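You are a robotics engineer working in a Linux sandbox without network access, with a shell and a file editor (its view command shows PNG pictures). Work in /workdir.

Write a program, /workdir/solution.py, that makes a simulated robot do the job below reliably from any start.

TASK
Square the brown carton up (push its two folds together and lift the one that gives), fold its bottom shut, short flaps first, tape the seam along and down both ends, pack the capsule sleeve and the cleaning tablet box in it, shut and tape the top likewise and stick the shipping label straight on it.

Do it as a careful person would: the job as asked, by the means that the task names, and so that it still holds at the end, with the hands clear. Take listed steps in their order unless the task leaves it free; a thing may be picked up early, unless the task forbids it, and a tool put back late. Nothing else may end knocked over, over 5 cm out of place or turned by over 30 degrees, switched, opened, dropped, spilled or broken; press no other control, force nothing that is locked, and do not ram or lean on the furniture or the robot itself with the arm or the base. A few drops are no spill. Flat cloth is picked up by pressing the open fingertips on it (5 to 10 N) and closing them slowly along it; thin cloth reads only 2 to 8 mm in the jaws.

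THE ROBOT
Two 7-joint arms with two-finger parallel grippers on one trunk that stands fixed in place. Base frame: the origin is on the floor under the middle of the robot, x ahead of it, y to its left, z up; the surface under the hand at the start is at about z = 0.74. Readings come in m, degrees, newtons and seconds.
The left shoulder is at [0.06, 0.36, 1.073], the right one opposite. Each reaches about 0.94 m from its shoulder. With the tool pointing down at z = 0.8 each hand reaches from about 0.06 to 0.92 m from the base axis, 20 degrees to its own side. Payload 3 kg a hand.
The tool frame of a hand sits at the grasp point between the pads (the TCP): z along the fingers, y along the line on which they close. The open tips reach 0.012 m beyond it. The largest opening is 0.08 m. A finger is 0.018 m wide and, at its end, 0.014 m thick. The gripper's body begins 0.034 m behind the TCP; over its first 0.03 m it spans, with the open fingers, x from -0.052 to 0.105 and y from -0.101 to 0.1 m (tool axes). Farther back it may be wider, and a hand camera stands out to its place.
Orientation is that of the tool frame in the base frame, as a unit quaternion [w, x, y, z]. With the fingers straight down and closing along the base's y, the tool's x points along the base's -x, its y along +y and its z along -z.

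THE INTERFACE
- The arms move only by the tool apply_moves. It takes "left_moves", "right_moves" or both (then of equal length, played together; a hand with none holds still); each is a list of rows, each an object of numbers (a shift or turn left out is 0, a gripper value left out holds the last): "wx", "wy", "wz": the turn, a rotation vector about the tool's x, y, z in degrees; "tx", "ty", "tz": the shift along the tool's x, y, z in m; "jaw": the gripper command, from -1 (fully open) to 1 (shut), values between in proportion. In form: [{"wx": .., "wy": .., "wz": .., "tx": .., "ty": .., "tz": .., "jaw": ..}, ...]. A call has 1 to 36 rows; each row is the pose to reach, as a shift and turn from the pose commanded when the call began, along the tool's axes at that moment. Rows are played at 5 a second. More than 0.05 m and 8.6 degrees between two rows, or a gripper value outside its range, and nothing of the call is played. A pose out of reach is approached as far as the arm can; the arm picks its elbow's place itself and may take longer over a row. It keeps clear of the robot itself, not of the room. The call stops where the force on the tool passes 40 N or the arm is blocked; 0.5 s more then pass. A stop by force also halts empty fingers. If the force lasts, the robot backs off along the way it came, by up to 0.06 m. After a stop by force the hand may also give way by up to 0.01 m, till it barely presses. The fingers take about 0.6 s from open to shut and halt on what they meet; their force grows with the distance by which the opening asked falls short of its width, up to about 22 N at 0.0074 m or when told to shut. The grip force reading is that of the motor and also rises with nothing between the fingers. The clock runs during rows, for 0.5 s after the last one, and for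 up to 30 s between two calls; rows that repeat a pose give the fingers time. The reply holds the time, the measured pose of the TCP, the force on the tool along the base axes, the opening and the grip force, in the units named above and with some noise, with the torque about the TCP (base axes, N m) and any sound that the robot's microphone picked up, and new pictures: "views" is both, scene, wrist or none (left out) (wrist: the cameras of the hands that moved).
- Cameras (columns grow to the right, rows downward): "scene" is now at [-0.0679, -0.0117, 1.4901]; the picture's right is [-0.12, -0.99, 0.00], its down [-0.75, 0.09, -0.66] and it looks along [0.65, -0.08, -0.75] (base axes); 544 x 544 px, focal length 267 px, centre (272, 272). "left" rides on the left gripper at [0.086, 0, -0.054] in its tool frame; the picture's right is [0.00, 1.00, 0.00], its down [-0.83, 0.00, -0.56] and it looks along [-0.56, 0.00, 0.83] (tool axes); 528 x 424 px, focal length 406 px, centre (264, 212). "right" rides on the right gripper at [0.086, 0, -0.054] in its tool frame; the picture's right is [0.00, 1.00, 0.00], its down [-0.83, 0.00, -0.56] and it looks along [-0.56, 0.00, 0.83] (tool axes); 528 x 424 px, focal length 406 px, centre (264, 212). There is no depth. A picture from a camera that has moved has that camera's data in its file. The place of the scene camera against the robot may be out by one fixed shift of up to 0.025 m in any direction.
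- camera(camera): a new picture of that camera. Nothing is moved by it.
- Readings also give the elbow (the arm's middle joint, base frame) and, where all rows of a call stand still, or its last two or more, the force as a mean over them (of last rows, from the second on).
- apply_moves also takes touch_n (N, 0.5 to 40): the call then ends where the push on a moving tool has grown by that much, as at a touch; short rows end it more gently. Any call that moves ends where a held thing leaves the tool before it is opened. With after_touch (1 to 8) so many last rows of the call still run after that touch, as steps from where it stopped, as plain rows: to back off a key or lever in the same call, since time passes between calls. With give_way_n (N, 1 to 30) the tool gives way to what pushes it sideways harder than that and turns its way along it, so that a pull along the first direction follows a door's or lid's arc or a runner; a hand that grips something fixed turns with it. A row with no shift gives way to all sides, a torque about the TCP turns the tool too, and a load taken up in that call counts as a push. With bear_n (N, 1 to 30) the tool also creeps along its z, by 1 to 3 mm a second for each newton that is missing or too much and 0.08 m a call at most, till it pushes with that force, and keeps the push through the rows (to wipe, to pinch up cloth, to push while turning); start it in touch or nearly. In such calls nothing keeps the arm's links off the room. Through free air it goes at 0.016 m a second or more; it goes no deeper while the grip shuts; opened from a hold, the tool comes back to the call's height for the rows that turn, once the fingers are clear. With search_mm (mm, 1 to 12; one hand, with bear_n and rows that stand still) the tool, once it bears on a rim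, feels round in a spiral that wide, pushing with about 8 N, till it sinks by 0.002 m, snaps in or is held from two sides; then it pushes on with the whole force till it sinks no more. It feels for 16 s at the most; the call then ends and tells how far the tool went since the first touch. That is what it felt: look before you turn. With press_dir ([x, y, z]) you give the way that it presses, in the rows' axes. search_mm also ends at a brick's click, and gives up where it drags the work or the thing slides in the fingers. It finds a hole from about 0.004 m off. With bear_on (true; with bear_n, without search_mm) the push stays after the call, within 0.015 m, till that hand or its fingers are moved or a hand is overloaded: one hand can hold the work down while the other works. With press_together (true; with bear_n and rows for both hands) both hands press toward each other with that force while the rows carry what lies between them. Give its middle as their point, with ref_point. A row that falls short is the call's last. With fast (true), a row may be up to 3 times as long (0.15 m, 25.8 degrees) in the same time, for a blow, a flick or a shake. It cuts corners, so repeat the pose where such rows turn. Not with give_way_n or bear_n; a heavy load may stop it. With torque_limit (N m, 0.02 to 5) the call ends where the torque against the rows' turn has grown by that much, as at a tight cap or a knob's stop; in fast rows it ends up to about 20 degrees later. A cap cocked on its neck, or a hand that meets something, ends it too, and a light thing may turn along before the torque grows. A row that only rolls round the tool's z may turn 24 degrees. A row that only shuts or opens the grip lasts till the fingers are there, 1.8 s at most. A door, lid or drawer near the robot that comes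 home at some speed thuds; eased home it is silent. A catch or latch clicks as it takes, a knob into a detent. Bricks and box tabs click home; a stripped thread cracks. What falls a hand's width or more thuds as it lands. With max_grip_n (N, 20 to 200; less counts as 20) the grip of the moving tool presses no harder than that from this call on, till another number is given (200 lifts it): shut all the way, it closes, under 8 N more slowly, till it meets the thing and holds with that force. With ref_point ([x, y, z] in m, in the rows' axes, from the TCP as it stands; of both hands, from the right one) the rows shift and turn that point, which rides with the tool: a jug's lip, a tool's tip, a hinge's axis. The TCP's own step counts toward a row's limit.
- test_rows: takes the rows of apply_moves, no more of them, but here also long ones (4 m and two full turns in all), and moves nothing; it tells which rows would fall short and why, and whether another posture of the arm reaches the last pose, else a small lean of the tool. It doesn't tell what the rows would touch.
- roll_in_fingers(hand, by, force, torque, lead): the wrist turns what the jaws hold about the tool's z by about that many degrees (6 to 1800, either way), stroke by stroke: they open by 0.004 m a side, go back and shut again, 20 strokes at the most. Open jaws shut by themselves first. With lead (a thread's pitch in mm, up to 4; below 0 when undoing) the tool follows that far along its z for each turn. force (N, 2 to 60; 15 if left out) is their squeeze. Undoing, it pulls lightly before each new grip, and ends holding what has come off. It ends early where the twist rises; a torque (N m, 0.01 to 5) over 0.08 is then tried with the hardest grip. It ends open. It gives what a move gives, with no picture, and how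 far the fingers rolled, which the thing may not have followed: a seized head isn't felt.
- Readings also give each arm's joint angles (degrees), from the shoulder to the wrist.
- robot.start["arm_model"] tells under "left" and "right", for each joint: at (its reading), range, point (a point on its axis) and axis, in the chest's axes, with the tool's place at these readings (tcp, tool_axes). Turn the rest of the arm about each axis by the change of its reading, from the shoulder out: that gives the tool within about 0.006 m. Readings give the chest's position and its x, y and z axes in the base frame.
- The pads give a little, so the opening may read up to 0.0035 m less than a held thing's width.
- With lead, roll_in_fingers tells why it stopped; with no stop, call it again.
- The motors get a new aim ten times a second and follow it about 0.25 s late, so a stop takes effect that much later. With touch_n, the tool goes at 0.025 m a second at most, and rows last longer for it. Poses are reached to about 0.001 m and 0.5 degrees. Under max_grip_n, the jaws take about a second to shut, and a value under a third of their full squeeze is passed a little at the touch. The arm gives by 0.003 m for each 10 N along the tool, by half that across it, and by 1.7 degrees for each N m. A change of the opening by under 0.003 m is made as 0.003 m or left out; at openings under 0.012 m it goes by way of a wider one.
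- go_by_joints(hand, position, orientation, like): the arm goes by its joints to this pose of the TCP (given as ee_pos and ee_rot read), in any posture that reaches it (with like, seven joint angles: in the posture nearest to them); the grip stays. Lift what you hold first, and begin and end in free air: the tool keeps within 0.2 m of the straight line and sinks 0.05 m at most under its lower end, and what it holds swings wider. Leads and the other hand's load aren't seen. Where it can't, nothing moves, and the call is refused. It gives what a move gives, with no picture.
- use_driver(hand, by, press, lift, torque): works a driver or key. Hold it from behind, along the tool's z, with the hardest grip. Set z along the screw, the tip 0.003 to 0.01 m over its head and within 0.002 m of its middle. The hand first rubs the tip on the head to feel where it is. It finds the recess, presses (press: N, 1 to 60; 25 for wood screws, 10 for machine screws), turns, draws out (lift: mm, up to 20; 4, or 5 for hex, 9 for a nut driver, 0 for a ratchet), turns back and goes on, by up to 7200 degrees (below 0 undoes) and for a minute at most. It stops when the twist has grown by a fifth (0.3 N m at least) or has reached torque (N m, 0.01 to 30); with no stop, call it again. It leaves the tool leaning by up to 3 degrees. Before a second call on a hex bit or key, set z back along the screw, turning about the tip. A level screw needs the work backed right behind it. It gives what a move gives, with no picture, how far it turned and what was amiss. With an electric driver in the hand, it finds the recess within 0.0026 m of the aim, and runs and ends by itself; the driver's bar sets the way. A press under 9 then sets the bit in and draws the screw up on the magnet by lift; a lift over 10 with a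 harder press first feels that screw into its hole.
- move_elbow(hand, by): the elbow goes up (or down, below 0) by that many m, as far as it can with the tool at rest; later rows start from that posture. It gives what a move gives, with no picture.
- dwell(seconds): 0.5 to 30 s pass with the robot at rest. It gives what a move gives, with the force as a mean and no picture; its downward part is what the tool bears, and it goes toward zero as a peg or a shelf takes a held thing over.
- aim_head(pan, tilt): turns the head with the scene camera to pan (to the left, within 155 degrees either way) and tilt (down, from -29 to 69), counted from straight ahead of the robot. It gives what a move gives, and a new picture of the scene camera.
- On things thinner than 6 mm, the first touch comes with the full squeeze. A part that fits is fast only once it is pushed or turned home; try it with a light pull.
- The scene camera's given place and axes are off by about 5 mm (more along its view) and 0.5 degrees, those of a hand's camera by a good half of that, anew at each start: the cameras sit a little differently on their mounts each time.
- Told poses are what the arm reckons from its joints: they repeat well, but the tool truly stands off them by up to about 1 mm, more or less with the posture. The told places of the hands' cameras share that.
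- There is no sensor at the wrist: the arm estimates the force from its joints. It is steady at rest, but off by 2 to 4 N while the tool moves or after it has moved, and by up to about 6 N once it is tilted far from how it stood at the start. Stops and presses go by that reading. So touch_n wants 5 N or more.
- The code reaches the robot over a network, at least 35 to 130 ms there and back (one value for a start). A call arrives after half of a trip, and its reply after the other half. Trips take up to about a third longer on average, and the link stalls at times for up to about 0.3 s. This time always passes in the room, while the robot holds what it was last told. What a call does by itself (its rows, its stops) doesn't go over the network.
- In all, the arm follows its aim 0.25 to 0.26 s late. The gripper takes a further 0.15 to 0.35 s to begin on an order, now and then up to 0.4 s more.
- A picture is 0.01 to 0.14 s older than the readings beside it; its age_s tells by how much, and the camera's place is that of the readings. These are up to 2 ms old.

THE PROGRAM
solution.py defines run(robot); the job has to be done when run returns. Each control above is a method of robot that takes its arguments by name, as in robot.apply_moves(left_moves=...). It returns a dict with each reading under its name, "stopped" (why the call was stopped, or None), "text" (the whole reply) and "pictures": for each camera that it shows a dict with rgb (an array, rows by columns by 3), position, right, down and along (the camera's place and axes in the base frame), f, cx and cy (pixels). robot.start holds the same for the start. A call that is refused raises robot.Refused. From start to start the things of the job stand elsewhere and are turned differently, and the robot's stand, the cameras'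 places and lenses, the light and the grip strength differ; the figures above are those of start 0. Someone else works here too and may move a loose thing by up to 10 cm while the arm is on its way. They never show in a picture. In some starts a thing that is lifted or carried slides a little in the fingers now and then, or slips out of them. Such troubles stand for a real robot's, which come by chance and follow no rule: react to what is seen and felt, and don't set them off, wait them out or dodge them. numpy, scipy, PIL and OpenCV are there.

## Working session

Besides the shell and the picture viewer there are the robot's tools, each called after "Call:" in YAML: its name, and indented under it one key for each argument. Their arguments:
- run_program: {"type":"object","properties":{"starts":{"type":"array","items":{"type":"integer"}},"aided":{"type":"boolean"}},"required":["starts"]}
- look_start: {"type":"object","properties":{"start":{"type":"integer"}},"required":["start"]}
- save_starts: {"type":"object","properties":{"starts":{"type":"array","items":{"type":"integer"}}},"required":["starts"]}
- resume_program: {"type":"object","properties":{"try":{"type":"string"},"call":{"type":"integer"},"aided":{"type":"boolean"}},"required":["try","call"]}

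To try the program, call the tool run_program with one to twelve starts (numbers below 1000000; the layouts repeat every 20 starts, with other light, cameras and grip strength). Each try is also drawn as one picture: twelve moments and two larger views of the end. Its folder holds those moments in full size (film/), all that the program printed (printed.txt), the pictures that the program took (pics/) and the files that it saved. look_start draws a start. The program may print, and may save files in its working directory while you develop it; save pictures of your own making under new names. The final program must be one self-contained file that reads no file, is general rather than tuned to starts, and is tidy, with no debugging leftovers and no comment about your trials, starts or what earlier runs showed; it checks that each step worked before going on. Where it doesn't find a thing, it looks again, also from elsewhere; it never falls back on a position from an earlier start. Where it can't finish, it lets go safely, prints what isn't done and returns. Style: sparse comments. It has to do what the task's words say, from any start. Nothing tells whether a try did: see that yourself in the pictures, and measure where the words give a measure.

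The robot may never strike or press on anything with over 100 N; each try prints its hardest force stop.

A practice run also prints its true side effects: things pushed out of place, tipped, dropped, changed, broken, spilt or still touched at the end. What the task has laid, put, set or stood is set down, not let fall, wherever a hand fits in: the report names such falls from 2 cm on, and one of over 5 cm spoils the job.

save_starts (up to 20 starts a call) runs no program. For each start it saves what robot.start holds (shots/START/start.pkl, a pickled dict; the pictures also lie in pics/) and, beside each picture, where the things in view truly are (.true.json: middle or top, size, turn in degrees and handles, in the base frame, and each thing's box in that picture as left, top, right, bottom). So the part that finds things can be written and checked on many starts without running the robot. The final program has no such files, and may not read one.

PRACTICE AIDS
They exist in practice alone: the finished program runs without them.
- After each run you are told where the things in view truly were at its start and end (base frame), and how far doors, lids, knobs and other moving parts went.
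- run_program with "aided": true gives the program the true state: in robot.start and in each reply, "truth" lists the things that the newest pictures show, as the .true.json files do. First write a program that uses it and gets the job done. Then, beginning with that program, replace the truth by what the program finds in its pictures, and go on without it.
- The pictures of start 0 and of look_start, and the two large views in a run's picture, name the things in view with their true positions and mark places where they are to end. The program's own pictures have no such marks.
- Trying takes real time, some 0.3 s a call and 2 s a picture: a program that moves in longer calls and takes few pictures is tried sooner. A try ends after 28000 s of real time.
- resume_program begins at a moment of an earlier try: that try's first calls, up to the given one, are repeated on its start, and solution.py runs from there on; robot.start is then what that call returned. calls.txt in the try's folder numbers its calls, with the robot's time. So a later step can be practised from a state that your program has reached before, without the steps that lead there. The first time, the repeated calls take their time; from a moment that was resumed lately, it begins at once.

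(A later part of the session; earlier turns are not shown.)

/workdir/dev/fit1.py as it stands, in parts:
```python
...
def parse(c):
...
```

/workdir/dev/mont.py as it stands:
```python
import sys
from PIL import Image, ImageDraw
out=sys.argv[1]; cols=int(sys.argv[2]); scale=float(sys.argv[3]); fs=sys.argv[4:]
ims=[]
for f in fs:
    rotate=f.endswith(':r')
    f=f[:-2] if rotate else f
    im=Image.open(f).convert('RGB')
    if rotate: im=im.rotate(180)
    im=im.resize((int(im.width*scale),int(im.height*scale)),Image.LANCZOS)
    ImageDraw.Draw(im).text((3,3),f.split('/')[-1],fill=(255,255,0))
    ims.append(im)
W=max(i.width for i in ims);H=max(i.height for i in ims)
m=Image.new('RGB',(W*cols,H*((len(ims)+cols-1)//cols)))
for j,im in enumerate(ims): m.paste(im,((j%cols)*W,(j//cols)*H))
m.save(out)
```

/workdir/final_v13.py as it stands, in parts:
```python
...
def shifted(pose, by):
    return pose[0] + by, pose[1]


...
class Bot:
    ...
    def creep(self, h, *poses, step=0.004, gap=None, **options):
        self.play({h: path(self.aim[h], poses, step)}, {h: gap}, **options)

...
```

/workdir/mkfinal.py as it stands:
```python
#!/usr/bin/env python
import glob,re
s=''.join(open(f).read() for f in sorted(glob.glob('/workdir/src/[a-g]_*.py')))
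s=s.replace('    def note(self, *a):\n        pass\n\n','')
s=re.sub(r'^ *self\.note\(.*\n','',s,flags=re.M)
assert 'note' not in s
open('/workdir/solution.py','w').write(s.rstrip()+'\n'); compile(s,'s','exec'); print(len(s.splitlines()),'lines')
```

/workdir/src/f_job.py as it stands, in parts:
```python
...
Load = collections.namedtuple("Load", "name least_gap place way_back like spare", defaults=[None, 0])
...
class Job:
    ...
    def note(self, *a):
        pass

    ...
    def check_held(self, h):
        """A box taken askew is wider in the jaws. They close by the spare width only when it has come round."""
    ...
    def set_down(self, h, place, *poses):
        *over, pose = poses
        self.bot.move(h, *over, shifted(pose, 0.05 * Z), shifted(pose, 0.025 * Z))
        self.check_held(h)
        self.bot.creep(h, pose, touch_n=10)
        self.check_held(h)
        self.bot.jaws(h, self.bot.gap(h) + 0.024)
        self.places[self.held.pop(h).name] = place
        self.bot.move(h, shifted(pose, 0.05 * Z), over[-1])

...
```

Call:
run_program:
  starts: [13014,704,602,619,609]
  aided: true

```text
start 13014: the program ran to its end; ended at 84 s after 35 calls; force stops 1, the hardest at 46 N; side effects: none; picture: runs/187_start13014/film.png
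truly, at the start (base frame, m): brown carton middle [0.445, -0.05, 0.742], turned -90.0 degrees; capsule sleeve middle [0.65, -0.02, 0.76], turned -87.0 degrees; brown carton inside top [0.4, -0.05, 0.813], turned -90.0 degrees; cleaning tablet box middle [0.61, -0.207, 0.757], turned 77.0 degrees; shipping label middle [0.595, 0.21, 0.815], turned -90.0 degrees; label feeder middle [0.621, 0.21, 0.777], turned -90.0 degrees; brown carton right top flap middle [0.528, -0.22, 0.744], turned to -0.0 degrees (shut 90.0, open 0.0); red tape gun middle [0.509, -0.426, 0.769], turned 10.0 degrees; brown carton back top flap middle [0.531, -0.19, 0.751], turned to 0.0 degrees (shut 90.0, open 0.0); brown carton back wall middle [0.445, -0.19, 0.751], turned to 178.0 degrees (shut 90.0, open 0.0); brown carton left top flap middle [0.527, -0.02, 0.748], turned to 0.0 degrees (shut 90.0, open 0.0); long dark post middle [0.615, 0.405, 0.832], turned -90.0 degrees; brown carton left wall middle [0.445, -0.02, 0.748], turned to 2.0 degrees (shut 90.0, open 0.0); brown carton back bottom flap middle [0.359, -0.19, 0.751], turned to 0.0 degrees (shut 90.0, open 0.0); brown carton front top flap middle [0.531, -0.05, 0.742], turned to 0.0 degrees (shut 90.0, open 0.0); brown carton left bottom flap middle [0.363, -0.02, 0.748], turned to 0.0 degrees (shut 90.0, open 0.0)
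truly, at the end (base frame, m): capsule sleeve middle [0.343, 0.38, 0.76], turned 90.0 degrees; brown carton inside top [0.4, -0.05, 0.813], turned -90.0 degrees; cleaning tablet box middle [0.399, 0.26, 0.757], turned 60.0 degrees; shipping label middle [0.595, 0.21, 0.815], turned -90.0 degrees; long dark post middle [0.615, 0.455, 0.832], turned -90.0 degrees; label feeder middle [0.621, 0.21, 0.777], turned -90.0 degrees; red tape gun middle [0.509, -0.426, 0.769], turned 10.0 degrees; folded orange t-shirt middle [0.522, -0.635, 0.791], turned -90.0 degrees; folded orange t-shirt middle [0.522, -0.64, 0.771], turned -89.0 degrees; brown carton left bottom flap middle [0.363, -0.02, 0.748], turned to 0.0 degrees (shut 90.0, open 0.0); folded orange t-shirt middle [0.521, -0.633, 0.75], turned -91.0 degrees; brown carton left wall middle [0.445, -0.02, 0.748], turned to 2.0 degrees (shut 90.0, open 0.0); brown carton right bottom flap middle [0.363, -0.22, 0.744], turned to -0.0 degrees (shut 90.0, open 0.0); brown carton right wall middle [0.445, -0.22, 0.744], turned to 2.0 degrees (shut 90.0, open 0.0); brown carton front bottom flap middle [0.359, -0.05, 0.742], turned to 0.0 degrees (shut 90.0, open 0.0); brown carton back bottom flap middle [0.359, -0.19, 0.751], turned to 0.0 degrees (shut 90.0, open 0.0)
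truly, parts that move: brown carton right top flap turns from 90 (shut) to 0 (open) degrees: -0 at the start, -0 to -0 on the way, -0 at the end; brown carton back top flap turns from 90 (shut) to 0 (open) degrees: 0 at the start, 0 to 0 on the way, 0 at the end; brown carton back wall turns from 90 (shut) to 0 (open) degrees: 178 at the start, 178 to 178 on the way, 178 at the end; brown carton left top flap turns from 90 (shut) to 0 (open) degrees: 0 at the start, 0 to 0 on the way, 0 at the end; brown carton left wall turns from 90 (shut) to 0 (open) degrees: 2 at the start, 2 to 2 on the way, 2 at the end; brown carton back bottom flap turns from 90 (shut) to 0 (open) degrees: 0 at the start, 0 to 0 on the way, 0 at the end; brown carton front top flap turns from 90 (shut) to 0 (open) degrees: 0 at the start, 0 to 0 on the way, 0 at the end; brown carton left bottom flap turns from 90 (shut) to 0 (open) degrees: 0 at the start, 0 to 0 on the way, 0 at the end
  ! 33 stopped in row 7 (left hand): the force on the tool passed its limit at 46 N (the readings are from 
END 2

start 704: the program ran to its end; ended at 98 s after 41 calls; force stops 0; side effects: none; picture: runs/187_start704/film.png
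truly, at the start (base frame, m): capsule sleeve middle [0.433, 0.242, 0.76], turned 18.0 degrees; brown carton inside top [0.365, -0.022, 0.813], turned -75.0 degrees; cleaning tablet box middle [0.658, -0.224, 0.757], turned -37.0 degrees; shipping label middle [0.601, 0.171, 0.815], turned -115.0 degrees; long dark post middle [0.615, 0.455, 0.832], turned -90.0 degrees; label feeder middle [0.624, 0.16, 0.777], turned -115.0 degrees; long dark post middle [0.615, 0.505, 0.832], turned -90.0 degrees; brass thumb nut middle [0.535, 0.46, 0.75], turned -90.0 degrees; short pale post middle [0.615, 0.555, 0.818], turned -90.0 degrees; brass thumb nut middle [0.535, 0.515, 0.75], turned -90.0 degrees; post rack middle [0.615, 0.53, 0.758], turned -90.0 degrees; red tape gun middle [0.567, -0.374, 0.769], turned -3.0 degrees; brown carton left top flap middle [0.48, 0.041, 0.748], turned to 0.0 degrees (shut 90.0, open 0.0); brown carton back top flap middle [0.528, -0.122, 0.751], turned to 0.0 degrees (shut 90.0, open 0.0); short pale post middle [0.615, 0.605, 0.818], turned -90.0 degrees; brown carton back wall middle [0.445, -0.145, 0.751], turned to 178.0 degrees (shut 90.0, open 0.0)
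truly, at the end (base frame, m): brown carton middle [0.408, -0.01, 0.742], turned -75.0 degrees; capsule sleeve middle [0.48, 0.381, 0.76], turned 90.0 degrees; brown carton inside top [0.365, -0.022, 0.813], turned -75.0 degrees; cleaning tablet box middle [0.381, 0.342, 0.757], turned -90.0 degrees; shipping label middle [0.601, 0.171, 0.815], turned -115.0 degrees; long dark post middle [0.615, 0.455, 0.832], turned -90.0 degrees; brass thumb nut middle [0.535, 0.46, 0.75], turned -90.0 degrees; brass thumb nut middle [0.535, 0.515, 0.75], turned -90.0 degrees; pale shelf middle [0.42, 0.57, 0.745], turned -90.0 degrees; post rack middle [0.615, 0.53, 0.758], turned -90.0 degrees; label feeder middle [0.624, 0.16, 0.777], turned -115.0 degrees; folded orange t-shirt middle [0.522, -0.585, 0.791], turned -90.0 degrees; small carafe middle [0.445, 0.715, 0.774], turned -90.0 degrees; folded orange t-shirt middle [0.522, -0.59, 0.771], turned -89.0 degrees; folded orange t-shirt middle [0.521, -0.583, 0.75], turned -91.0 degrees; red tape gun middle [0.567, -0.374, 0.769], turned -3.0 degrees
truly, parts that move: brown carton left top flap turns from 90 (shut) to 0 (open) degrees: 0 at the start, 0 to 0 on the way, 0 at the end; brown carton back top flap turns from 90 (shut) to 0 (open) degrees: 0 at the start, 0 to 0 on the way, 0 at the end; brown carton back wall turns from 90 (shut) to 0 (open) degrees: 178 at the start, 178 to 178 on the way, 178 at the end; brown carton back bottom flap turns from 90 (shut) to 0 (open) degrees: 0 at the start, 0 to 0 on the way, 0 at the end; brown carton left wall turns from 90 (shut) to 0 (open) degrees: 2 at the start, 2 to 2 on the way, 2 at the end; brown carton left bottom flap turns from 90 (shut) to 0 (open) degrees: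 0 at the start, 0 to 0 on the way, 0 at the end; brown carton right wall turns from 90 (shut) to 0 (open) degrees: 2 at the start, 2 to 2 on the way, 2 at the end; brown carton front top flap turns from 90 (shut) to 0 (open) degrees: 0 at the start, 0 to 0 on the way, 0 at the end
END 2

start 602: the program ran to its end; ended at 79 s after 35 calls; force stops 0; side effects: none; picture: runs/187_start602/film.png
truly, at the start (base frame, m): brown carton middle [0.399, -0.198, 0.742], turned -83.0 degrees; capsule sleeve middle [0.585, -0.047, 0.76], turned -64.0 degrees; brown carton inside top [0.355, -0.203, 0.813], turned -83.0 degrees; cleaning tablet box middle [0.607, -0.299, 0.757], turned 63.0 degrees; shipping label middle [0.427, 0.176, 0.815], turned -120.0 degrees; brown carton back wall middle [0.416, -0.336, 0.751], turned to 178.0 degrees (shut 90.0, open 0.0); brown carton back top flap middle [0.501, -0.326, 0.751], turned to 0.0 degrees (shut 90.0, open 0.0); brown carton back bottom flap middle [0.33, -0.347, 0.751], turned to 0.0 degrees (shut 90.0, open 0.0); label feeder middle [0.449, 0.163, 0.777], turned -120.0 degrees; red tape gun middle [0.455, -0.5, 0.769], turned -1.0 degrees; brown carton front top flap middle [0.485, -0.187, 0.742], turned to 0.0 degrees (shut 90.0, open 0.0); brown carton left wall middle [0.395, -0.168, 0.748], turned to 2.0 degrees (shut 90.0, open 0.0); brown carton left top flap middle [0.477, -0.158, 0.748], turned to 0.0 degrees (shut 90.0, open 0.0); brown carton front bottom flap middle [0.313, -0.208, 0.742], turned to 0.0 degrees (shut 90.0, open 0.0); brown carton left bottom flap middle [0.313, -0.178, 0.748], turned to 0.0 degrees (shut 90.0, open 0.0); long dark post middle [0.565, 0.305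, 0.832], turned -90.0 degrees
truly, at the end (base frame, m): capsule sleeve middle [0.64, 0.141, 0.76], turned 30.0 degrees; brown carton inside top [0.355, -0.203, 0.813], turned -83.0 degrees; cleaning tablet box middle [0.7, -0.56, 0.757], turned 90.0 degrees; shipping label middle [0.427, 0.176, 0.815], turned -120.0 degrees; long dark post middle [0.565, 0.305, 0.832], turned -90.0 degrees; label feeder middle [0.449, 0.163, 0.777], turned -120.0 degrees; long dark post middle [0.565, 0.355, 0.832], turned -90.0 degrees; brass thumb nut middle [0.485, 0.31, 0.75], turned -90.0 degrees; short pale post middle [0.565, 0.405, 0.818], turned -90.0 degrees; post rack middle [0.565, 0.38, 0.758], turned -90.0 degrees; brass thumb nut middle [0.485, 0.365, 0.75], turned -90.0 degrees; red tape gun middle [0.455, -0.5, 0.769], turned -1.0 degrees; brown carton back bottom flap middle [0.33, -0.347, 0.751], turned to 0.0 degrees (shut 90.0, open 0.0); short pale post middle [0.565, 0.455, 0.818], turned -90.0 degrees; brown carton back wall middle [0.416, -0.336, 0.751], turned to 178.0 degrees (shut 90.0, open 0.0); leaflet middle [0.783, -0.169, 0.873], turned -86.0 degrees
truly, parts that move: brown carton back wall turns from 90 (shut) to 0 (open) degrees: 178 at the start, 178 to 178 on the way, 178 at the end; brown carton back top flap turns from 90 (shut) to 0 (open) degrees: 0 at the start, 0 to 0 on the way, 0 at the end; brown carton back bottom flap turns from 90 (shut) to 0 (open) degrees: 0 at the start, 0 to 0 on the way, 0 at the end; brown carton front top flap turns from 90 (shut) to 0 (open) degrees: 0 at the start, 0 to 0 on the way, 0 at the end; brown carton left wall turns from 90 (shut) to 0 (open) degrees: 2 at the start, 2 to 2 on the way, 2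 at the end; brown carton left top flap turns from 90 (shut) to 0 (open) degrees: 0 at the start, 0 to 0 on the way, 0 at the end; brown carton front bottom flap turns from 90 (shut) to 0 (open) degrees: 0 at the start, 0 to 0 on the way, 0 at the end; brown carton left bottom flap turns from 90 (shut) to 0 (open) degrees: 0 at the start, 0 to 0 on the way, 0 at the end
END 2

start 619: the program ran to its end; ended at 76 s after 33 calls; force stops 0; side effects: none; picture: runs/187_start619/film.png
truly, at the start (base frame, m): brown carton middle [0.487, 0.055, 0.742], turned -67.0 degrees; capsule sleeve middle [0.706, 0.147, 0.76], turned -70.0 degrees; brown carton inside top [0.446, 0.037, 0.813], turned -67.0 degrees; cleaning tablet box middle [0.697, -0.166, 0.757], turned 49.0 degrees; shipping label middle [0.539, 0.261, 0.815], turned -57.0 degrees; label feeder middle [0.561, 0.275, 0.777], turned -57.0 degrees; brown carton back bottom flap middle [0.463, -0.108, 0.751], turned to 0.0 degrees (shut 90.0, open 0.0); brown carton back wall middle [0.543, -0.074, 0.751], turned to 178.0 degrees (shut 90.0, open 0.0); red tape gun middle [0.576, -0.333, 0.769], turned 3.0 degrees; brown carton back top flap middle [0.622, -0.04, 0.751], turned to 0.0 degrees (shut 90.0, open 0.0); brown carton left top flap middle [0.551, 0.115, 0.748], turned to 0.0 degrees (shut 90.0, open 0.0); brown carton left wall middle [0.475, 0.082, 0.748], turned to 2.0 degrees (shut 90.0, open 0.0); long dark post middle [0.665, 0.505, 0.832], turned -90.0 degrees; brown carton front top flap middle [0.566, 0.089, 0.742], turned to 0.0 degrees (shut 90.0, open 0.0); brown carton front bottom flap middle [0.408, 0.02, 0.742], turned to 0.0 degrees (shut 90.0, open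 0.0); brass thumb nut middle [0.585, 0.51, 0.75], turned -90.0 degrees
truly, at the end (base frame, m): capsule sleeve middle [0.701, 0.182, 0.76], turned -90.0 degrees; brown carton inside top [0.446, 0.037, 0.813], turned -67.0 degrees; cleaning tablet box middle [0.705, -0.221, 0.757], turned 90.0 degrees; shipping label middle [0.539, 0.261, 0.815], turned -57.0 degrees; label feeder middle [0.561, 0.275, 0.777], turned -57.0 degrees; brown carton left top flap middle [0.551, 0.115, 0.748], turned to 0.0 degrees (shut 90.0, open 0.0); brown carton front top flap middle [0.566, 0.089, 0.742], turned to 0.0 degrees (shut 90.0, open 0.0); leaflet middle [0.905, 0.006, 0.873], turned -97.0 degrees; brown carton back top flap middle [0.622, -0.04, 0.751], turned to 0.0 degrees (shut 90.0, open 0.0); brown carton left wall middle [0.475, 0.082, 0.748], turned to 2.0 degrees (shut 90.0, open 0.0); brown carton right top flap middle [0.63, -0.069, 0.744], turned to -0.0 degrees (shut 90.0, open 0.0); long dark post middle [0.665, 0.505, 0.832], turned -90.0 degrees; brown carton back wall middle [0.543, -0.074, 0.751], turned to 178.0 degrees (shut 90.0, open 0.0); folded orange t-shirt middle [0.572, -0.535, 0.791], turned -90.0 degrees; brown carton right wall middle [0.555, -0.102, 0.744], turned to 2.0 degrees (shut 90.0, open 0.0); folded orange t-shirt middle [0.572, -0.54, 0.771], turned -89.0 degrees
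truly, parts that move: brown carton back bottom flap turns from 90 (shut) to 0 (open) degrees: 0 at the start, 0 to 0 on the way, 0 at the end; brown carton back wall turns from 90 (shut) to 0 (open) degrees: 178 at the start, 178 to 178 on the way, 178 at the end; brown carton back top flap turns from 90 (shut) to 0 (open) degrees: 0 at the start, 0 to 0 on the way, 0 at the end; brown carton left top flap turns from 90 (shut) to 0 (open) degrees: 0 at the start, 0 to 0 on the way, 0 at the end; brown carton left wall turns from 90 (shut) to 0 (open) degrees: 2 at the start, 2 to 2 on the way, 2 at the end; brown carton front top flap turns from 90 (shut) to 0 (open) degrees: 0 at the start, 0 to 0 on the way, 0 at the end; brown carton front bottom flap turns from 90 (shut) to 0 (open) degrees: 0 at the start, 0 to 0 on the way, 0 at the end; brown carton left bottom flap turns from 90 (shut) to 0 (open) degrees: 0 at the start, 0 to 0 on the way, 0 at the end
END 2

start 609: the program ran to its end; ended at 103 s after 46 calls; force stops 0; side effects: none; picture: runs/187_start609/film.png
truly, at the start (base frame, m): capsule sleeve middle [0.553, -0.036, 0.76], turned -96.0 degrees; brown carton inside top [0.35, -0.05, 0.813], turned -90.0 degrees; cleaning tablet box middle [0.594, -0.161, 0.757], turned -174.0 degrees; shipping label middle [0.545, 0.21, 0.815], turned -90.0 degrees; long dark post middle [0.565, 0.405, 0.832], turned -90.0 degrees; label feeder middle [0.571, 0.21, 0.777], turned -90.0 degrees; red tape gun middle [0.459, -0.426, 0.769], turned 10.0 degrees; brown carton back top flap middle [0.481, -0.19, 0.751], turned to 0.0 degrees (shut 90.0, open 0.0); long dark post middle [0.565, 0.455, 0.832], turned -90.0 degrees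; leaflet middle [0.769, -0.12, 0.873], turned -90.0 degrees; brown carton back wall middle [0.395, -0.19, 0.751], turned to 178.0 degrees (shut 90.0, open 0.0); brass thumb nut middle [0.485, 0.41, 0.75], turned -90.0 degrees; short pale post middle [0.565, 0.505, 0.818], turned -90.0 degrees; brown carton front top flap middle [0.481, -0.05, 0.742], turned to 0.0 degrees (shut 90.0, open 0.0); brown carton back bottom flap middle [0.309, -0.19, 0.751], turned to 0.0 degrees (shut 90.0, open 0.0); brown carton left top flap middle [0.477, -0.02, 0.748], turned to 0.0 degrees (shut 90.0, open 0.0)
truly, at the end (base frame, m): brown carton middle [0.395, -0.05, 0.742], turned -90.0 degrees; capsule sleeve middle [0.361, 0.26, 0.76], turned -90.0 degrees; brown carton inside top [0.35, -0.05, 0.813], turned -90.0 degrees; cleaning tablet box middle [0.361, -0.42, 0.757], turned -120.0 degrees; shipping label middle [0.545, 0.21, 0.815], turned -90.0 degrees; label feeder middle [0.571, 0.21, 0.777], turned -90.0 degrees; brown carton left wall middle [0.395, -0.02, 0.748], turned to 2.0 degrees (shut 90.0, open 0.0); brown carton left bottom flap middle [0.313, -0.02, 0.748], turned to 0.0 degrees (shut 90.0, open 0.0); brown carton left top flap middle [0.477, -0.02, 0.748], turned to 0.0 degrees (shut 90.0, open 0.0); brown carton front bottom flap middle [0.309, -0.05, 0.742], turned to 0.0 degrees (shut 90.0, open 0.0); pale shelf middle [0.37, 0.52, 0.745], turned -90.0 degrees; folded orange t-shirt middle [0.471, -0.636, 0.791], turned -90.0 degrees; brown carton front top flap middle [0.481, -0.05, 0.742], turned to 0.0 degrees (shut 90.0, open 0.0); folded orange t-shirt middle [0.472, -0.641, 0.771], turned -89.0 degrees; red tape gun middle [0.569, -0.425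, 0.769], turned 11.0 degrees; folded orange t-shirt middle [0.47, -0.635, 0.75], turned -92.0 degrees
truly, parts that move: brown carton back top flap turns from 90 (shut) to 0 (open) degrees: 0 at the start, 0 to 0 on the way, 0 at the end; brown carton back wall turns from 90 (shut) to 0 (open) degrees: 178 at the start, 178 to 178 on the way, 178 at the end; brown carton front top flap turns from 90 (shut) to 0 (open) degrees: 0 at the start, 0 to 0 on the way, 0 at the end; brown carton back bottom flap turns from 90 (shut) to 0 (open) degrees: 0 at the start, 0 to 0 on the way, 0 at the end; brown carton left top flap turns from 90 (shut) to 0 (open) degrees: 0 at the start, 0 to 0 on the way, 0 at the end; brown carton right wall turns from 90 (shut) to 0 (open) degrees: 2 at the start, 2 to 2 on the way, 2 at the end; brown carton right bottom flap turns from 90 (shut) to 0 (open) degrees: -0 at the start, -0 to -0 on the way, -0 at the end; brown carton right top flap turns from 90 (shut) to 0 (open) degrees: -0 at the start, -0 to -0 on the way, -0 at the end
END 2
```

```bash
cd /workdir && for d in $(ls -d runs/187_*); do echo $d; grep "take\|grip\|snug\|SLID\|TROUBLE\|MOVED" $d/log.txt | cut -c1-130; done; cat > solution.py <<'EOF'
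def run(robot):
    r = robot.start
    print({k: r[k] for k in r if k.startswith(("right_ee", "left_ee_pos", "right_contact", "left_contact", "left_joint a", "right_joint a", "right_finger", "stopped"))})
    print([line for line in r["text"].split("\n") if "heard" in line or "short" in line])
EOF
```

```text
runs/187_start13014
  take left [  0.61  -0.21 256.06] 28 0 0.0331 [   0.4     0.26 -120.  ]
  grip 0.0443 18.8000
  take left [  0.65  -0.02 -87.38] 28 14 0.0265 [ 0.34  0.38 90.  ]
  grip 0.0414 18.5000
runs/187_start602
  take right [ 0.61 -0.3  62.44] 14 0 0.0219 [ 0.7  -0.56 90.  ]
  grip 0.0437 22.2000
  take left [  0.58  -0.05 116.  ] 0 0 0.0156 [   0.64    0.14 -150.  ]
  grip 0.0382 17.7000
runs/187_start609
  take right [  0.59  -0.16 186.38] 14 0 0.0205 [   0.36   -0.42 -120.  ]
  grip 0.0440 16.2000
  take left [ 0.55 -0.04 84.38] 14 14 0.0095 [ 0.36  0.26 90.  ]
  grip 0.0411 13.4000
  snug 0.0399
runs/187_start619
  take right [  0.7   -0.16 228.97] 0 -14 0.0344 [  0.7   -0.22 -90.  ]
  grip 0.0473 16.1000
  SLID 20 tab [ 0. -2. 14.] [-0. -4. 18.] 90.0 0
  take left [  0.71   0.15 110.62] 0 0 0.0041 [ 0.7   0.18 90.  ]
  grip 0.0390 13.6000
runs/187_start704
  take left [  0.66  -0.23 -37.22] 28 0 0.0078 [  0.38   0.34 -90.  ]
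  grip 0.0445 11.0000
  take left [ 0.43  0.24 18.19] -14 -14 0.0116 [ 0.48  0.38 90.  ]
  grip 0.0406 6.5000
  SLID 36 cap [-22.  -1.  26.] [-18.   0.  29.] 18.0 10
  snug 0.0396
  SLID 39 cap [-18.   0.  29.] [-23.   0.  25.] 90.0 0
```

Call:
resume_program:
  try: "182_start13017"
  call: 191
  aided: true

```text
start 13017: the program ran to its end; ended at 472 s after 0 calls; force stops 0; side effects: tape gun on the floor; order carton back bottom is still touched; order carton front bottom is still touched; picture: runs/188_start13017/film.png
truly, at the start (base frame, m): capsule sleeve middle [0.513, 0.145, 0.76], turned -5.0 degrees; brown carton inside top [0.38, -0.058, 0.813], turned -89.0 degrees; cleaning tablet box middle [0.627, -0.128, 0.757], turned -57.0 degrees; shipping label middle [0.696, 0.254, 0.815], turned -62.0 degrees; long dark post middle [0.615, 0.455, 0.832], turned -90.0 degrees; red tape gun middle [0.583, -0.387, 0.769], turned -3.0 degrees; brass thumb nut middle [0.535, 0.46, 0.75], turned -90.0 degrees; brown carton back top flap middle [0.514, -0.195, 0.751], turned to 0.0 degrees (shut 90.0, open 0.0); long dark post middle [0.615, 0.505, 0.832], turned -90.0 degrees; label feeder middle [0.719, 0.267, 0.777], turned -62.0 degrees; brown carton back wall middle [0.428, -0.197, 0.751], turned to 178.0 degrees (shut 90.0, open 0.0); brown carton left wall middle [0.424, -0.027, 0.748], turned to 2.0 degrees (shut 90.0, open 0.0); brown carton left top flap middle [0.506, -0.025, 0.748], turned to 0.0 degrees (shut 90.0, open 0.0); short pale post middle [0.615, 0.555, 0.818], turned -90.0 degrees; brown carton left bottom flap middle [0.341, -0.029, 0.748], turned to 0.0 degrees (shut 90.0, open 0.0); folded orange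 t-shirt middle [0.522, -0.585, 0.791], turned -90.0 degrees
truly, at the end (base frame, m): brown carton middle [0.355, -0.099, 0.861], turned -88.0 degrees; capsule sleeve middle [0.48, 0.36, 0.76], turned -30.0 degrees; brown carton inside top [0.427, -0.096, 0.906], turned -88.0 degrees; cleaning tablet box middle [0.404, 0.311, 0.757], turned -49.0 degrees; shipping label middle [0.696, 0.254, 0.815], turned -62.0 degrees; brown carton back bottom flap middle [0.463, -0.101, 0.914], turned to 87.3 degrees (shut 90.0, open 0.0); brown carton front bottom flap middle [0.391, -0.097, 0.914], turned to 87.3 degrees (shut 90.0, open 0.0); brown carton back wall middle [0.499, -0.1, 0.861], turned to 92.6 degrees (shut 90.0, open 0.0); brown carton left bottom flap middle [0.423, -0.033, 0.908], turned to 90.9 degrees (shut 90.0, open 0.0); brown carton right top flap middle [0.43, -0.201, 0.779], turned to 0.0 degrees (shut 90.0, open 0.0); brown carton left wall middle [0.424, 0.003, 0.861], turned to 87.4 degrees (shut 90.0, open 0.0); brown carton front top flap middle [0.356, -0.099, 0.775], turned to 1.0 degrees (shut 90.0, open 0.0); brown carton left top flap middle [0.424, 0.003, 0.779], turned to -0.0 degrees (shut 90.0, open 0.0); leaflet middle [0.807, -0.064, 0.873], turned -95.0 degrees; label feeder middle [0.719, 0.267, 0.777], turned -62.0 degrees
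truly, parts that move: brown carton back top flap turns from 90 (shut) to 0 (open) degrees: 0 at the start, 0 to 1.6 on the way, 0.6 at the end; brown carton back wall turns from 90 (shut) to 0 (open) degrees: 178 at the start, 47.4 to 178 on the way, 92.6 at the end; brown carton left wall turns from 90 (shut) to 0 (open) degrees: 2 at the start, 2 to 132.6 on the way, 87.4 at the end; brown carton left top flap turns from 90 (shut) to 0 (open) degrees: 0 at the start, 0 to 0 on the way, -0 at the end; brown carton left bottom flap turns from 90 (shut) to 0 (open) degrees: 0 at the start, 0 to 150 on the way, 90.9 at the end; brown carton back bottom flap turns from 90 (shut) to 0 (open) degrees: 0 at the start, 0 to 90.4 on the way, 87.3 at the end; brown carton front top flap turns from 90 (shut) to 0 (open) degrees: 0 at the start, 0 to 2.1 on the way, 1 at the end; brown carton front bottom flap turns from 90 (shut) to 0 (open) degrees: 0 at the start, 0 to 90.3 on the way, 87.3 at the end
{'stopped': 'stopped in row 19 (right hand): the held thing left the tool; the commanded pose is now the measured one', 'left_ee_pos': [0.43, -0.1557, 0.9309], 'left_contact_force': [1.1, 0.7, 8.5], 'left_joint angles': [93.5, 23.8, -35.7, 126.0, 32.0, 8.3, -10.9], 'right_ee_pos': [0.4671, 0.0697, 1.0724], 'right_ee_rot': [-0.438, 0.001, 0.899, -0.014], 'right_contact_force': [0.4, -3.9, -0.7], 'right_finger_gap': 0.0, 'right_finger_force': 19.2, 'right_joint angles': [16.7, 40.7, 29.5, 68.1, 16.8, 114.2, 48.4], 'stopped in row 19 (right hand)': 'the held thing left the tool; the commanded pose is now the measured one'}
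['heard: thud']
```

```bash
cd /workdir && python - <<'EOF'
p='src/f_job.py'; s=open(p).read()
a="        self.bot.creep(h, pose, touch_n=10)\n        self.check_held(h)"
assert s.count(a)==1
s=s.replace(a,"        self.bot.creep(h, shifted(pose, self.held[h].spare * Z), touch_n=10)\n        self.check_held(h)")
open(p,'w').write(s)
EOF
cp final_v13.py solution.py
cat dev/ends.py; python dev/ends.py /tmp/e1.png runs/182_start1301{0,1,2,5,6,9}; for s in 13013 13018; do d=runs/182_start$s; paste <(grep camera $d/calls.txt | cut -d' ' -f1,2) <(ls $d/pics | grep png | grep -v ^000) | tail -24 | awk '{printf "%s@%d:%s  ",$1,$2,$3}'; echo; done
```

```text
"""python dev/ends.py OUT run_dirs... : per try, the tape's end views, the packed carton and the label"""
import sys, glob, json, os
import numpy as np
from PIL import Image, ImageDraw
rows=[]
for d in sys.argv[2:]:
    pics=[]
    for f in sorted(glob.glob(d+'/pics/*.json')):
        if 'true' in f or 'scene' in f: continue
        pics.append((f[:-5]+'.png', json.load(open(f))))
    ends=[i for i in range(len(pics)-1) if 'left' in pics[i][0] and 'right' in pics[i+1][0]
          and pics[i][1]['along'][1]<-0.7 and pics[i+1][1]['along'][1]>0.7
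          and int(os.path.basename(pics[i+1][0])[:3])-int(os.path.basename(pics[i][0])[:3])==1]
    chosen=[]
    for i in ends: chosen+=[pics[i][0],pics[i+1][0]]
    rows.append((d,chosen,pics[-1][0]))
W,H=211,170
cols=max(len(r[1]) for r in rows)+1
m=Image.new('RGB',(W*cols+100,H*len(rows)))
for y,(d,ch,last) in enumerate(rows):
    for x,f in enumerate(ch):
        im=Image.open(f).convert('RGB').rotate(180).resize((W,H),Image.LANCZOS)
        ImageDraw.Draw(im).text((3,3),d.split('start')[-1]+' '+os.path.basename(f),fill=(255,255,0)); m.paste(im,(x*W,y*H))
    im=Image.open(last).convert('RGB').crop((0,60,528,364)).resize((W+100,H),Image.LANCZOS); m.paste(im,((cols-1)*W,y*H))
m.save(sys.argv[1])
246@650:290_right.png  257@682:302_left.png  261@690:307_left.png  271@737:318_left.png  276@750:323_left.png  286@798:334_left.png  291@805:339_right.png  296@815:344_left.png  302@825:350_right.png  338@905:388_left.png  342@914:392_left.png  343@914:393_right.png  351@932:402_left.png  356@939:407_right.png  361@948:412_left.png  367@958:418_right.png  405@1039:458_left.png  409@1049:462_left.png  410@1049:463_right.png  413@1057:466_left.png  420@1073:473_right.png  447@1149:503_left.png  452@1156:508_right.png  454@1158:510_right.png  
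223@572:262_right.png  233@601:273_left.png  237@609:278_left.png  247@655:289_left.png  253@668:295_left.png  265@715:308_left.png  270@723:314_right.png  275@732:319_left.png  281@742:325_right.png  317@819:363_left.png  321@828:367_left.png  322@828:368_right.png  330@845:377_left.png  335@852:382_right.png  340@861:387_left.png  346@871:393_right.png  383@948:432_left.png  387@957:436_left.png  388@958:437_right.png  393@968:442_left.png  398@981:447_right.png  426@1059:478_left.png  431@1066:483_right.png  433@1068:485_right.png  
```

View /tmp/e1.png

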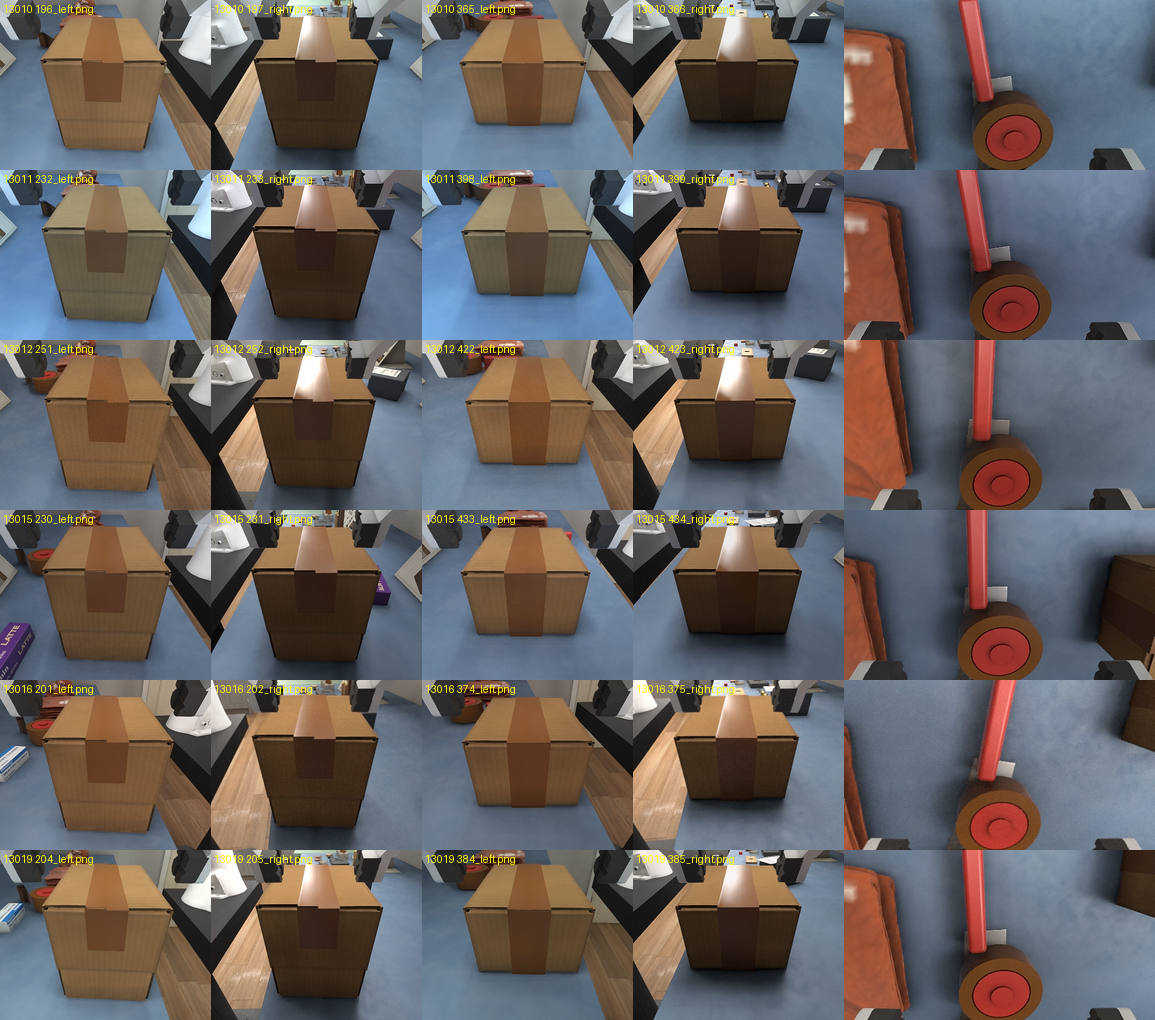

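```bash
cd /workdir && ./mkfinal.py && cp solution.py final_v14.py && grep -c "note(" solution.py; wc -l solution.py; diff final_v13.py final_v14.py; python -c "import ast;ast.parse(open('solution.py').read())"
```

```text
1848 lines
0
1848 solution.py
1141c1141
< Load = collections.namedtuple("Load", "name least_gap place way_back like", defaults=[None])
---
> Load = collections.namedtuple("Load", "name least_gap place way_back like spare", defaults=[None, 0])
1314c1314,1318
<         name, least_gap, place, *_ = self.held[h]
---
>         """A box taken askew is wider in the jaws. They close by the spare width only when it has come round."""
>         name, least_gap, place, *_, spare = self.held[h]
>         if spare and self.bot.gap(h) < least_gap + spare + 0.0005:
>             self.held[h] = self.held[h]._replace(spare=0)
>             self.bot.jaws(h, least_gap - 0.0008)
1325c1329
<         self.bot.creep(h, pose, touch_n=10)
---
>         self.bot.creep(h, shifted(pose, self.held[h].spare * Z), touch_n=10)
1341,1343c1345,1347
<         for opening in V(*SIZE[name][1:]) - 0.0045:
<             bot.jaws(h, opening + 0.0032 * bool(way.roll))
<             if bot.gap(h) > opening + (0.004 if way.roll else 0.0008):
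---
>         for opening, spare in itertools.product(V(*SIZE[name][1:]) - 0.0045, (0.0032, 0) if way.roll else (0,)):
>             bot.jaws(h, opening + spare)
>             if bot.gap(h) > opening + spare + 0.0013:
1345c1349,1350
<         if way.roll:
---
>         self.held[h] = Load(name, opening + 0.0008, way.end, (lifted, pose), spare=spare)
>         if spare:
1347,1348c1352
<             bot.jaws(h, opening)
<         self.held[h] = Load(name, opening + 0.0008, way.end, (lifted, pose))
---
>             self.check_held(h)
1492c1496
<         *_, place, way_back, like = self.held[h]
---
>         _, _, place, way_back, like, _ = self.held[h]
```

```bash
cd /workdir && ls -d runs/182_* && for s in 13013 13018; do d=$(ls -d runs/182_start$s*); echo $d; cat $d/printed.txt | head -20; done
```

```text
runs/182_start13010
runs/182_start13011
runs/182_start13012
runs/182_start13013
runs/182_start13014
runs/182_start13015
runs/182_start13016
runs/182_start13017
runs/182_start13018
runs/182_start13019
runs/182_start13013
Trouble in the step 'tape the top': the tape doesn't run down both ends
The job is done.
runs/182_start13018
Trouble in the step 'tape the top': the tape doesn't run down both ends
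The job is done.
```

```bash
cd /workdir && python dev/mont.py /tmp/t.png 4 0.7 $(ls runs/182_start13013/pics/392*.png runs/182_start13013/pics/393*.png runs/182_start13013/pics/462*.png runs/182_start13013/pics/463*.png runs/182_start13018/pics/367*.png runs/182_start13018/pics/368*.png runs/182_start13018/pics/436*.png runs/182_start13018/pics/437*.png); grep -n "run down both ends" -B45 -A6 solution.py | head -120
```

```text
1210-        if (match < 0.5 or np.any(abs(fitted - place) > slack)) and np.any(abs(self.doubted - place) > slack):
1211-            self.doubted = place
1212-            raise Failed(f"the {name} seems to have been moved")
1213-
1214-    def see_tube(self, far=0.121):
1215-        if abs(self.locate(CARTON, lambda lean: tube_shape(lean, far), [(0,)], 16)[3]) > 22:
1216-            raise Failed("the carton isn't square")
1217-
1218-    def see_squared(self):
1219-        """From above, the flat carton looks much like the open one turned crosswise, so both outlines are tried."""
1220-        self.see_tube()
1221-        match, place = self.seen.search(CARTON, flat_shape)
1222-        if match > self.seen.match(CARTON, self.shapes[CARTON], self.places[CARTON]):
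1223-            self.places[CARTON] = place
1224-            raise Failed("the carton is still flat")
1225-
1226-    def see_flat(self):
1227-        view = self.look(V(*self.places[CARTON][:2], TABLE), 0.42)
1228-        if view.search(CARTON, tube_shape)[0] > max(0.65, view.search(CARTON, flat_shape)[0]):
1229-            raise Failed("the carton is open already")
1230-
1231-    def see_flaps(self, z, short, long, goods=()):
1232-        """Checks the standing carton. If it has strayed, it is put back on its spot once folded flaps brace it."""
1233-        find = partial(self.locate, CARTON, partial(box_shape, z), sorted(FLAP_STATES, key=lambda state: state != (short, long)))
1234-        place, angles = np.split(find(), [3])
1235-        if np.any(np.sign(angles) != np.sign((short, long))):
1236-            raise Failed("the flaps don't stand as they should")
1237-        strayed = np.any(abs(place - self.bench) > (0.016, 0.016, 6)) or stretch(place) > 0.026
1238-        if strayed and (short or z == UPRIGHT) and self.failed_shifts < 2:
1239-            self.shift_carton(z)
1240-            find()
1241-        for name in goods:
1242-            if not self.seen.holds(name, self.places[CARTON]):
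1243-                raise Failed(f"the {name} isn't in the carton")
1244-
1245-    def see_tape(self, z):
1246-        if z not in self.strips:
1247-            raise Failed("the seam isn't taped")
1248-        self.fresh_strip = False
1249-        self.see_flaps(z, 90, 90)
1250-        place = self.places[CARTON]
1251-        self.bot.enter({h: [on(place, end_view(h, z))] for h in HANDS})
1252-        contrast = [self.view(h).tape_contrast(place, SIDE[h], z + HALF[2] - 0.033) for h in HANDS]
1253-        if min(contrast) < 0.14:
1254-            if self.strips.count(z) < 3:
1255:                raise Failed("the tape doesn't run down both ends")
1256-            self.left_undone[z] = f"tape down both ends from the {'top' if z == UPRIGHT else 'bottom'}"
1257-
1258-    def room(self, *names, extra=()):
1259-        return Room(self.clutter, *extra, *(solid(BODIES[name], self.places[name]) for name in names))
1260-
1261-    def both(self, place, pose, values, retry=True):
```

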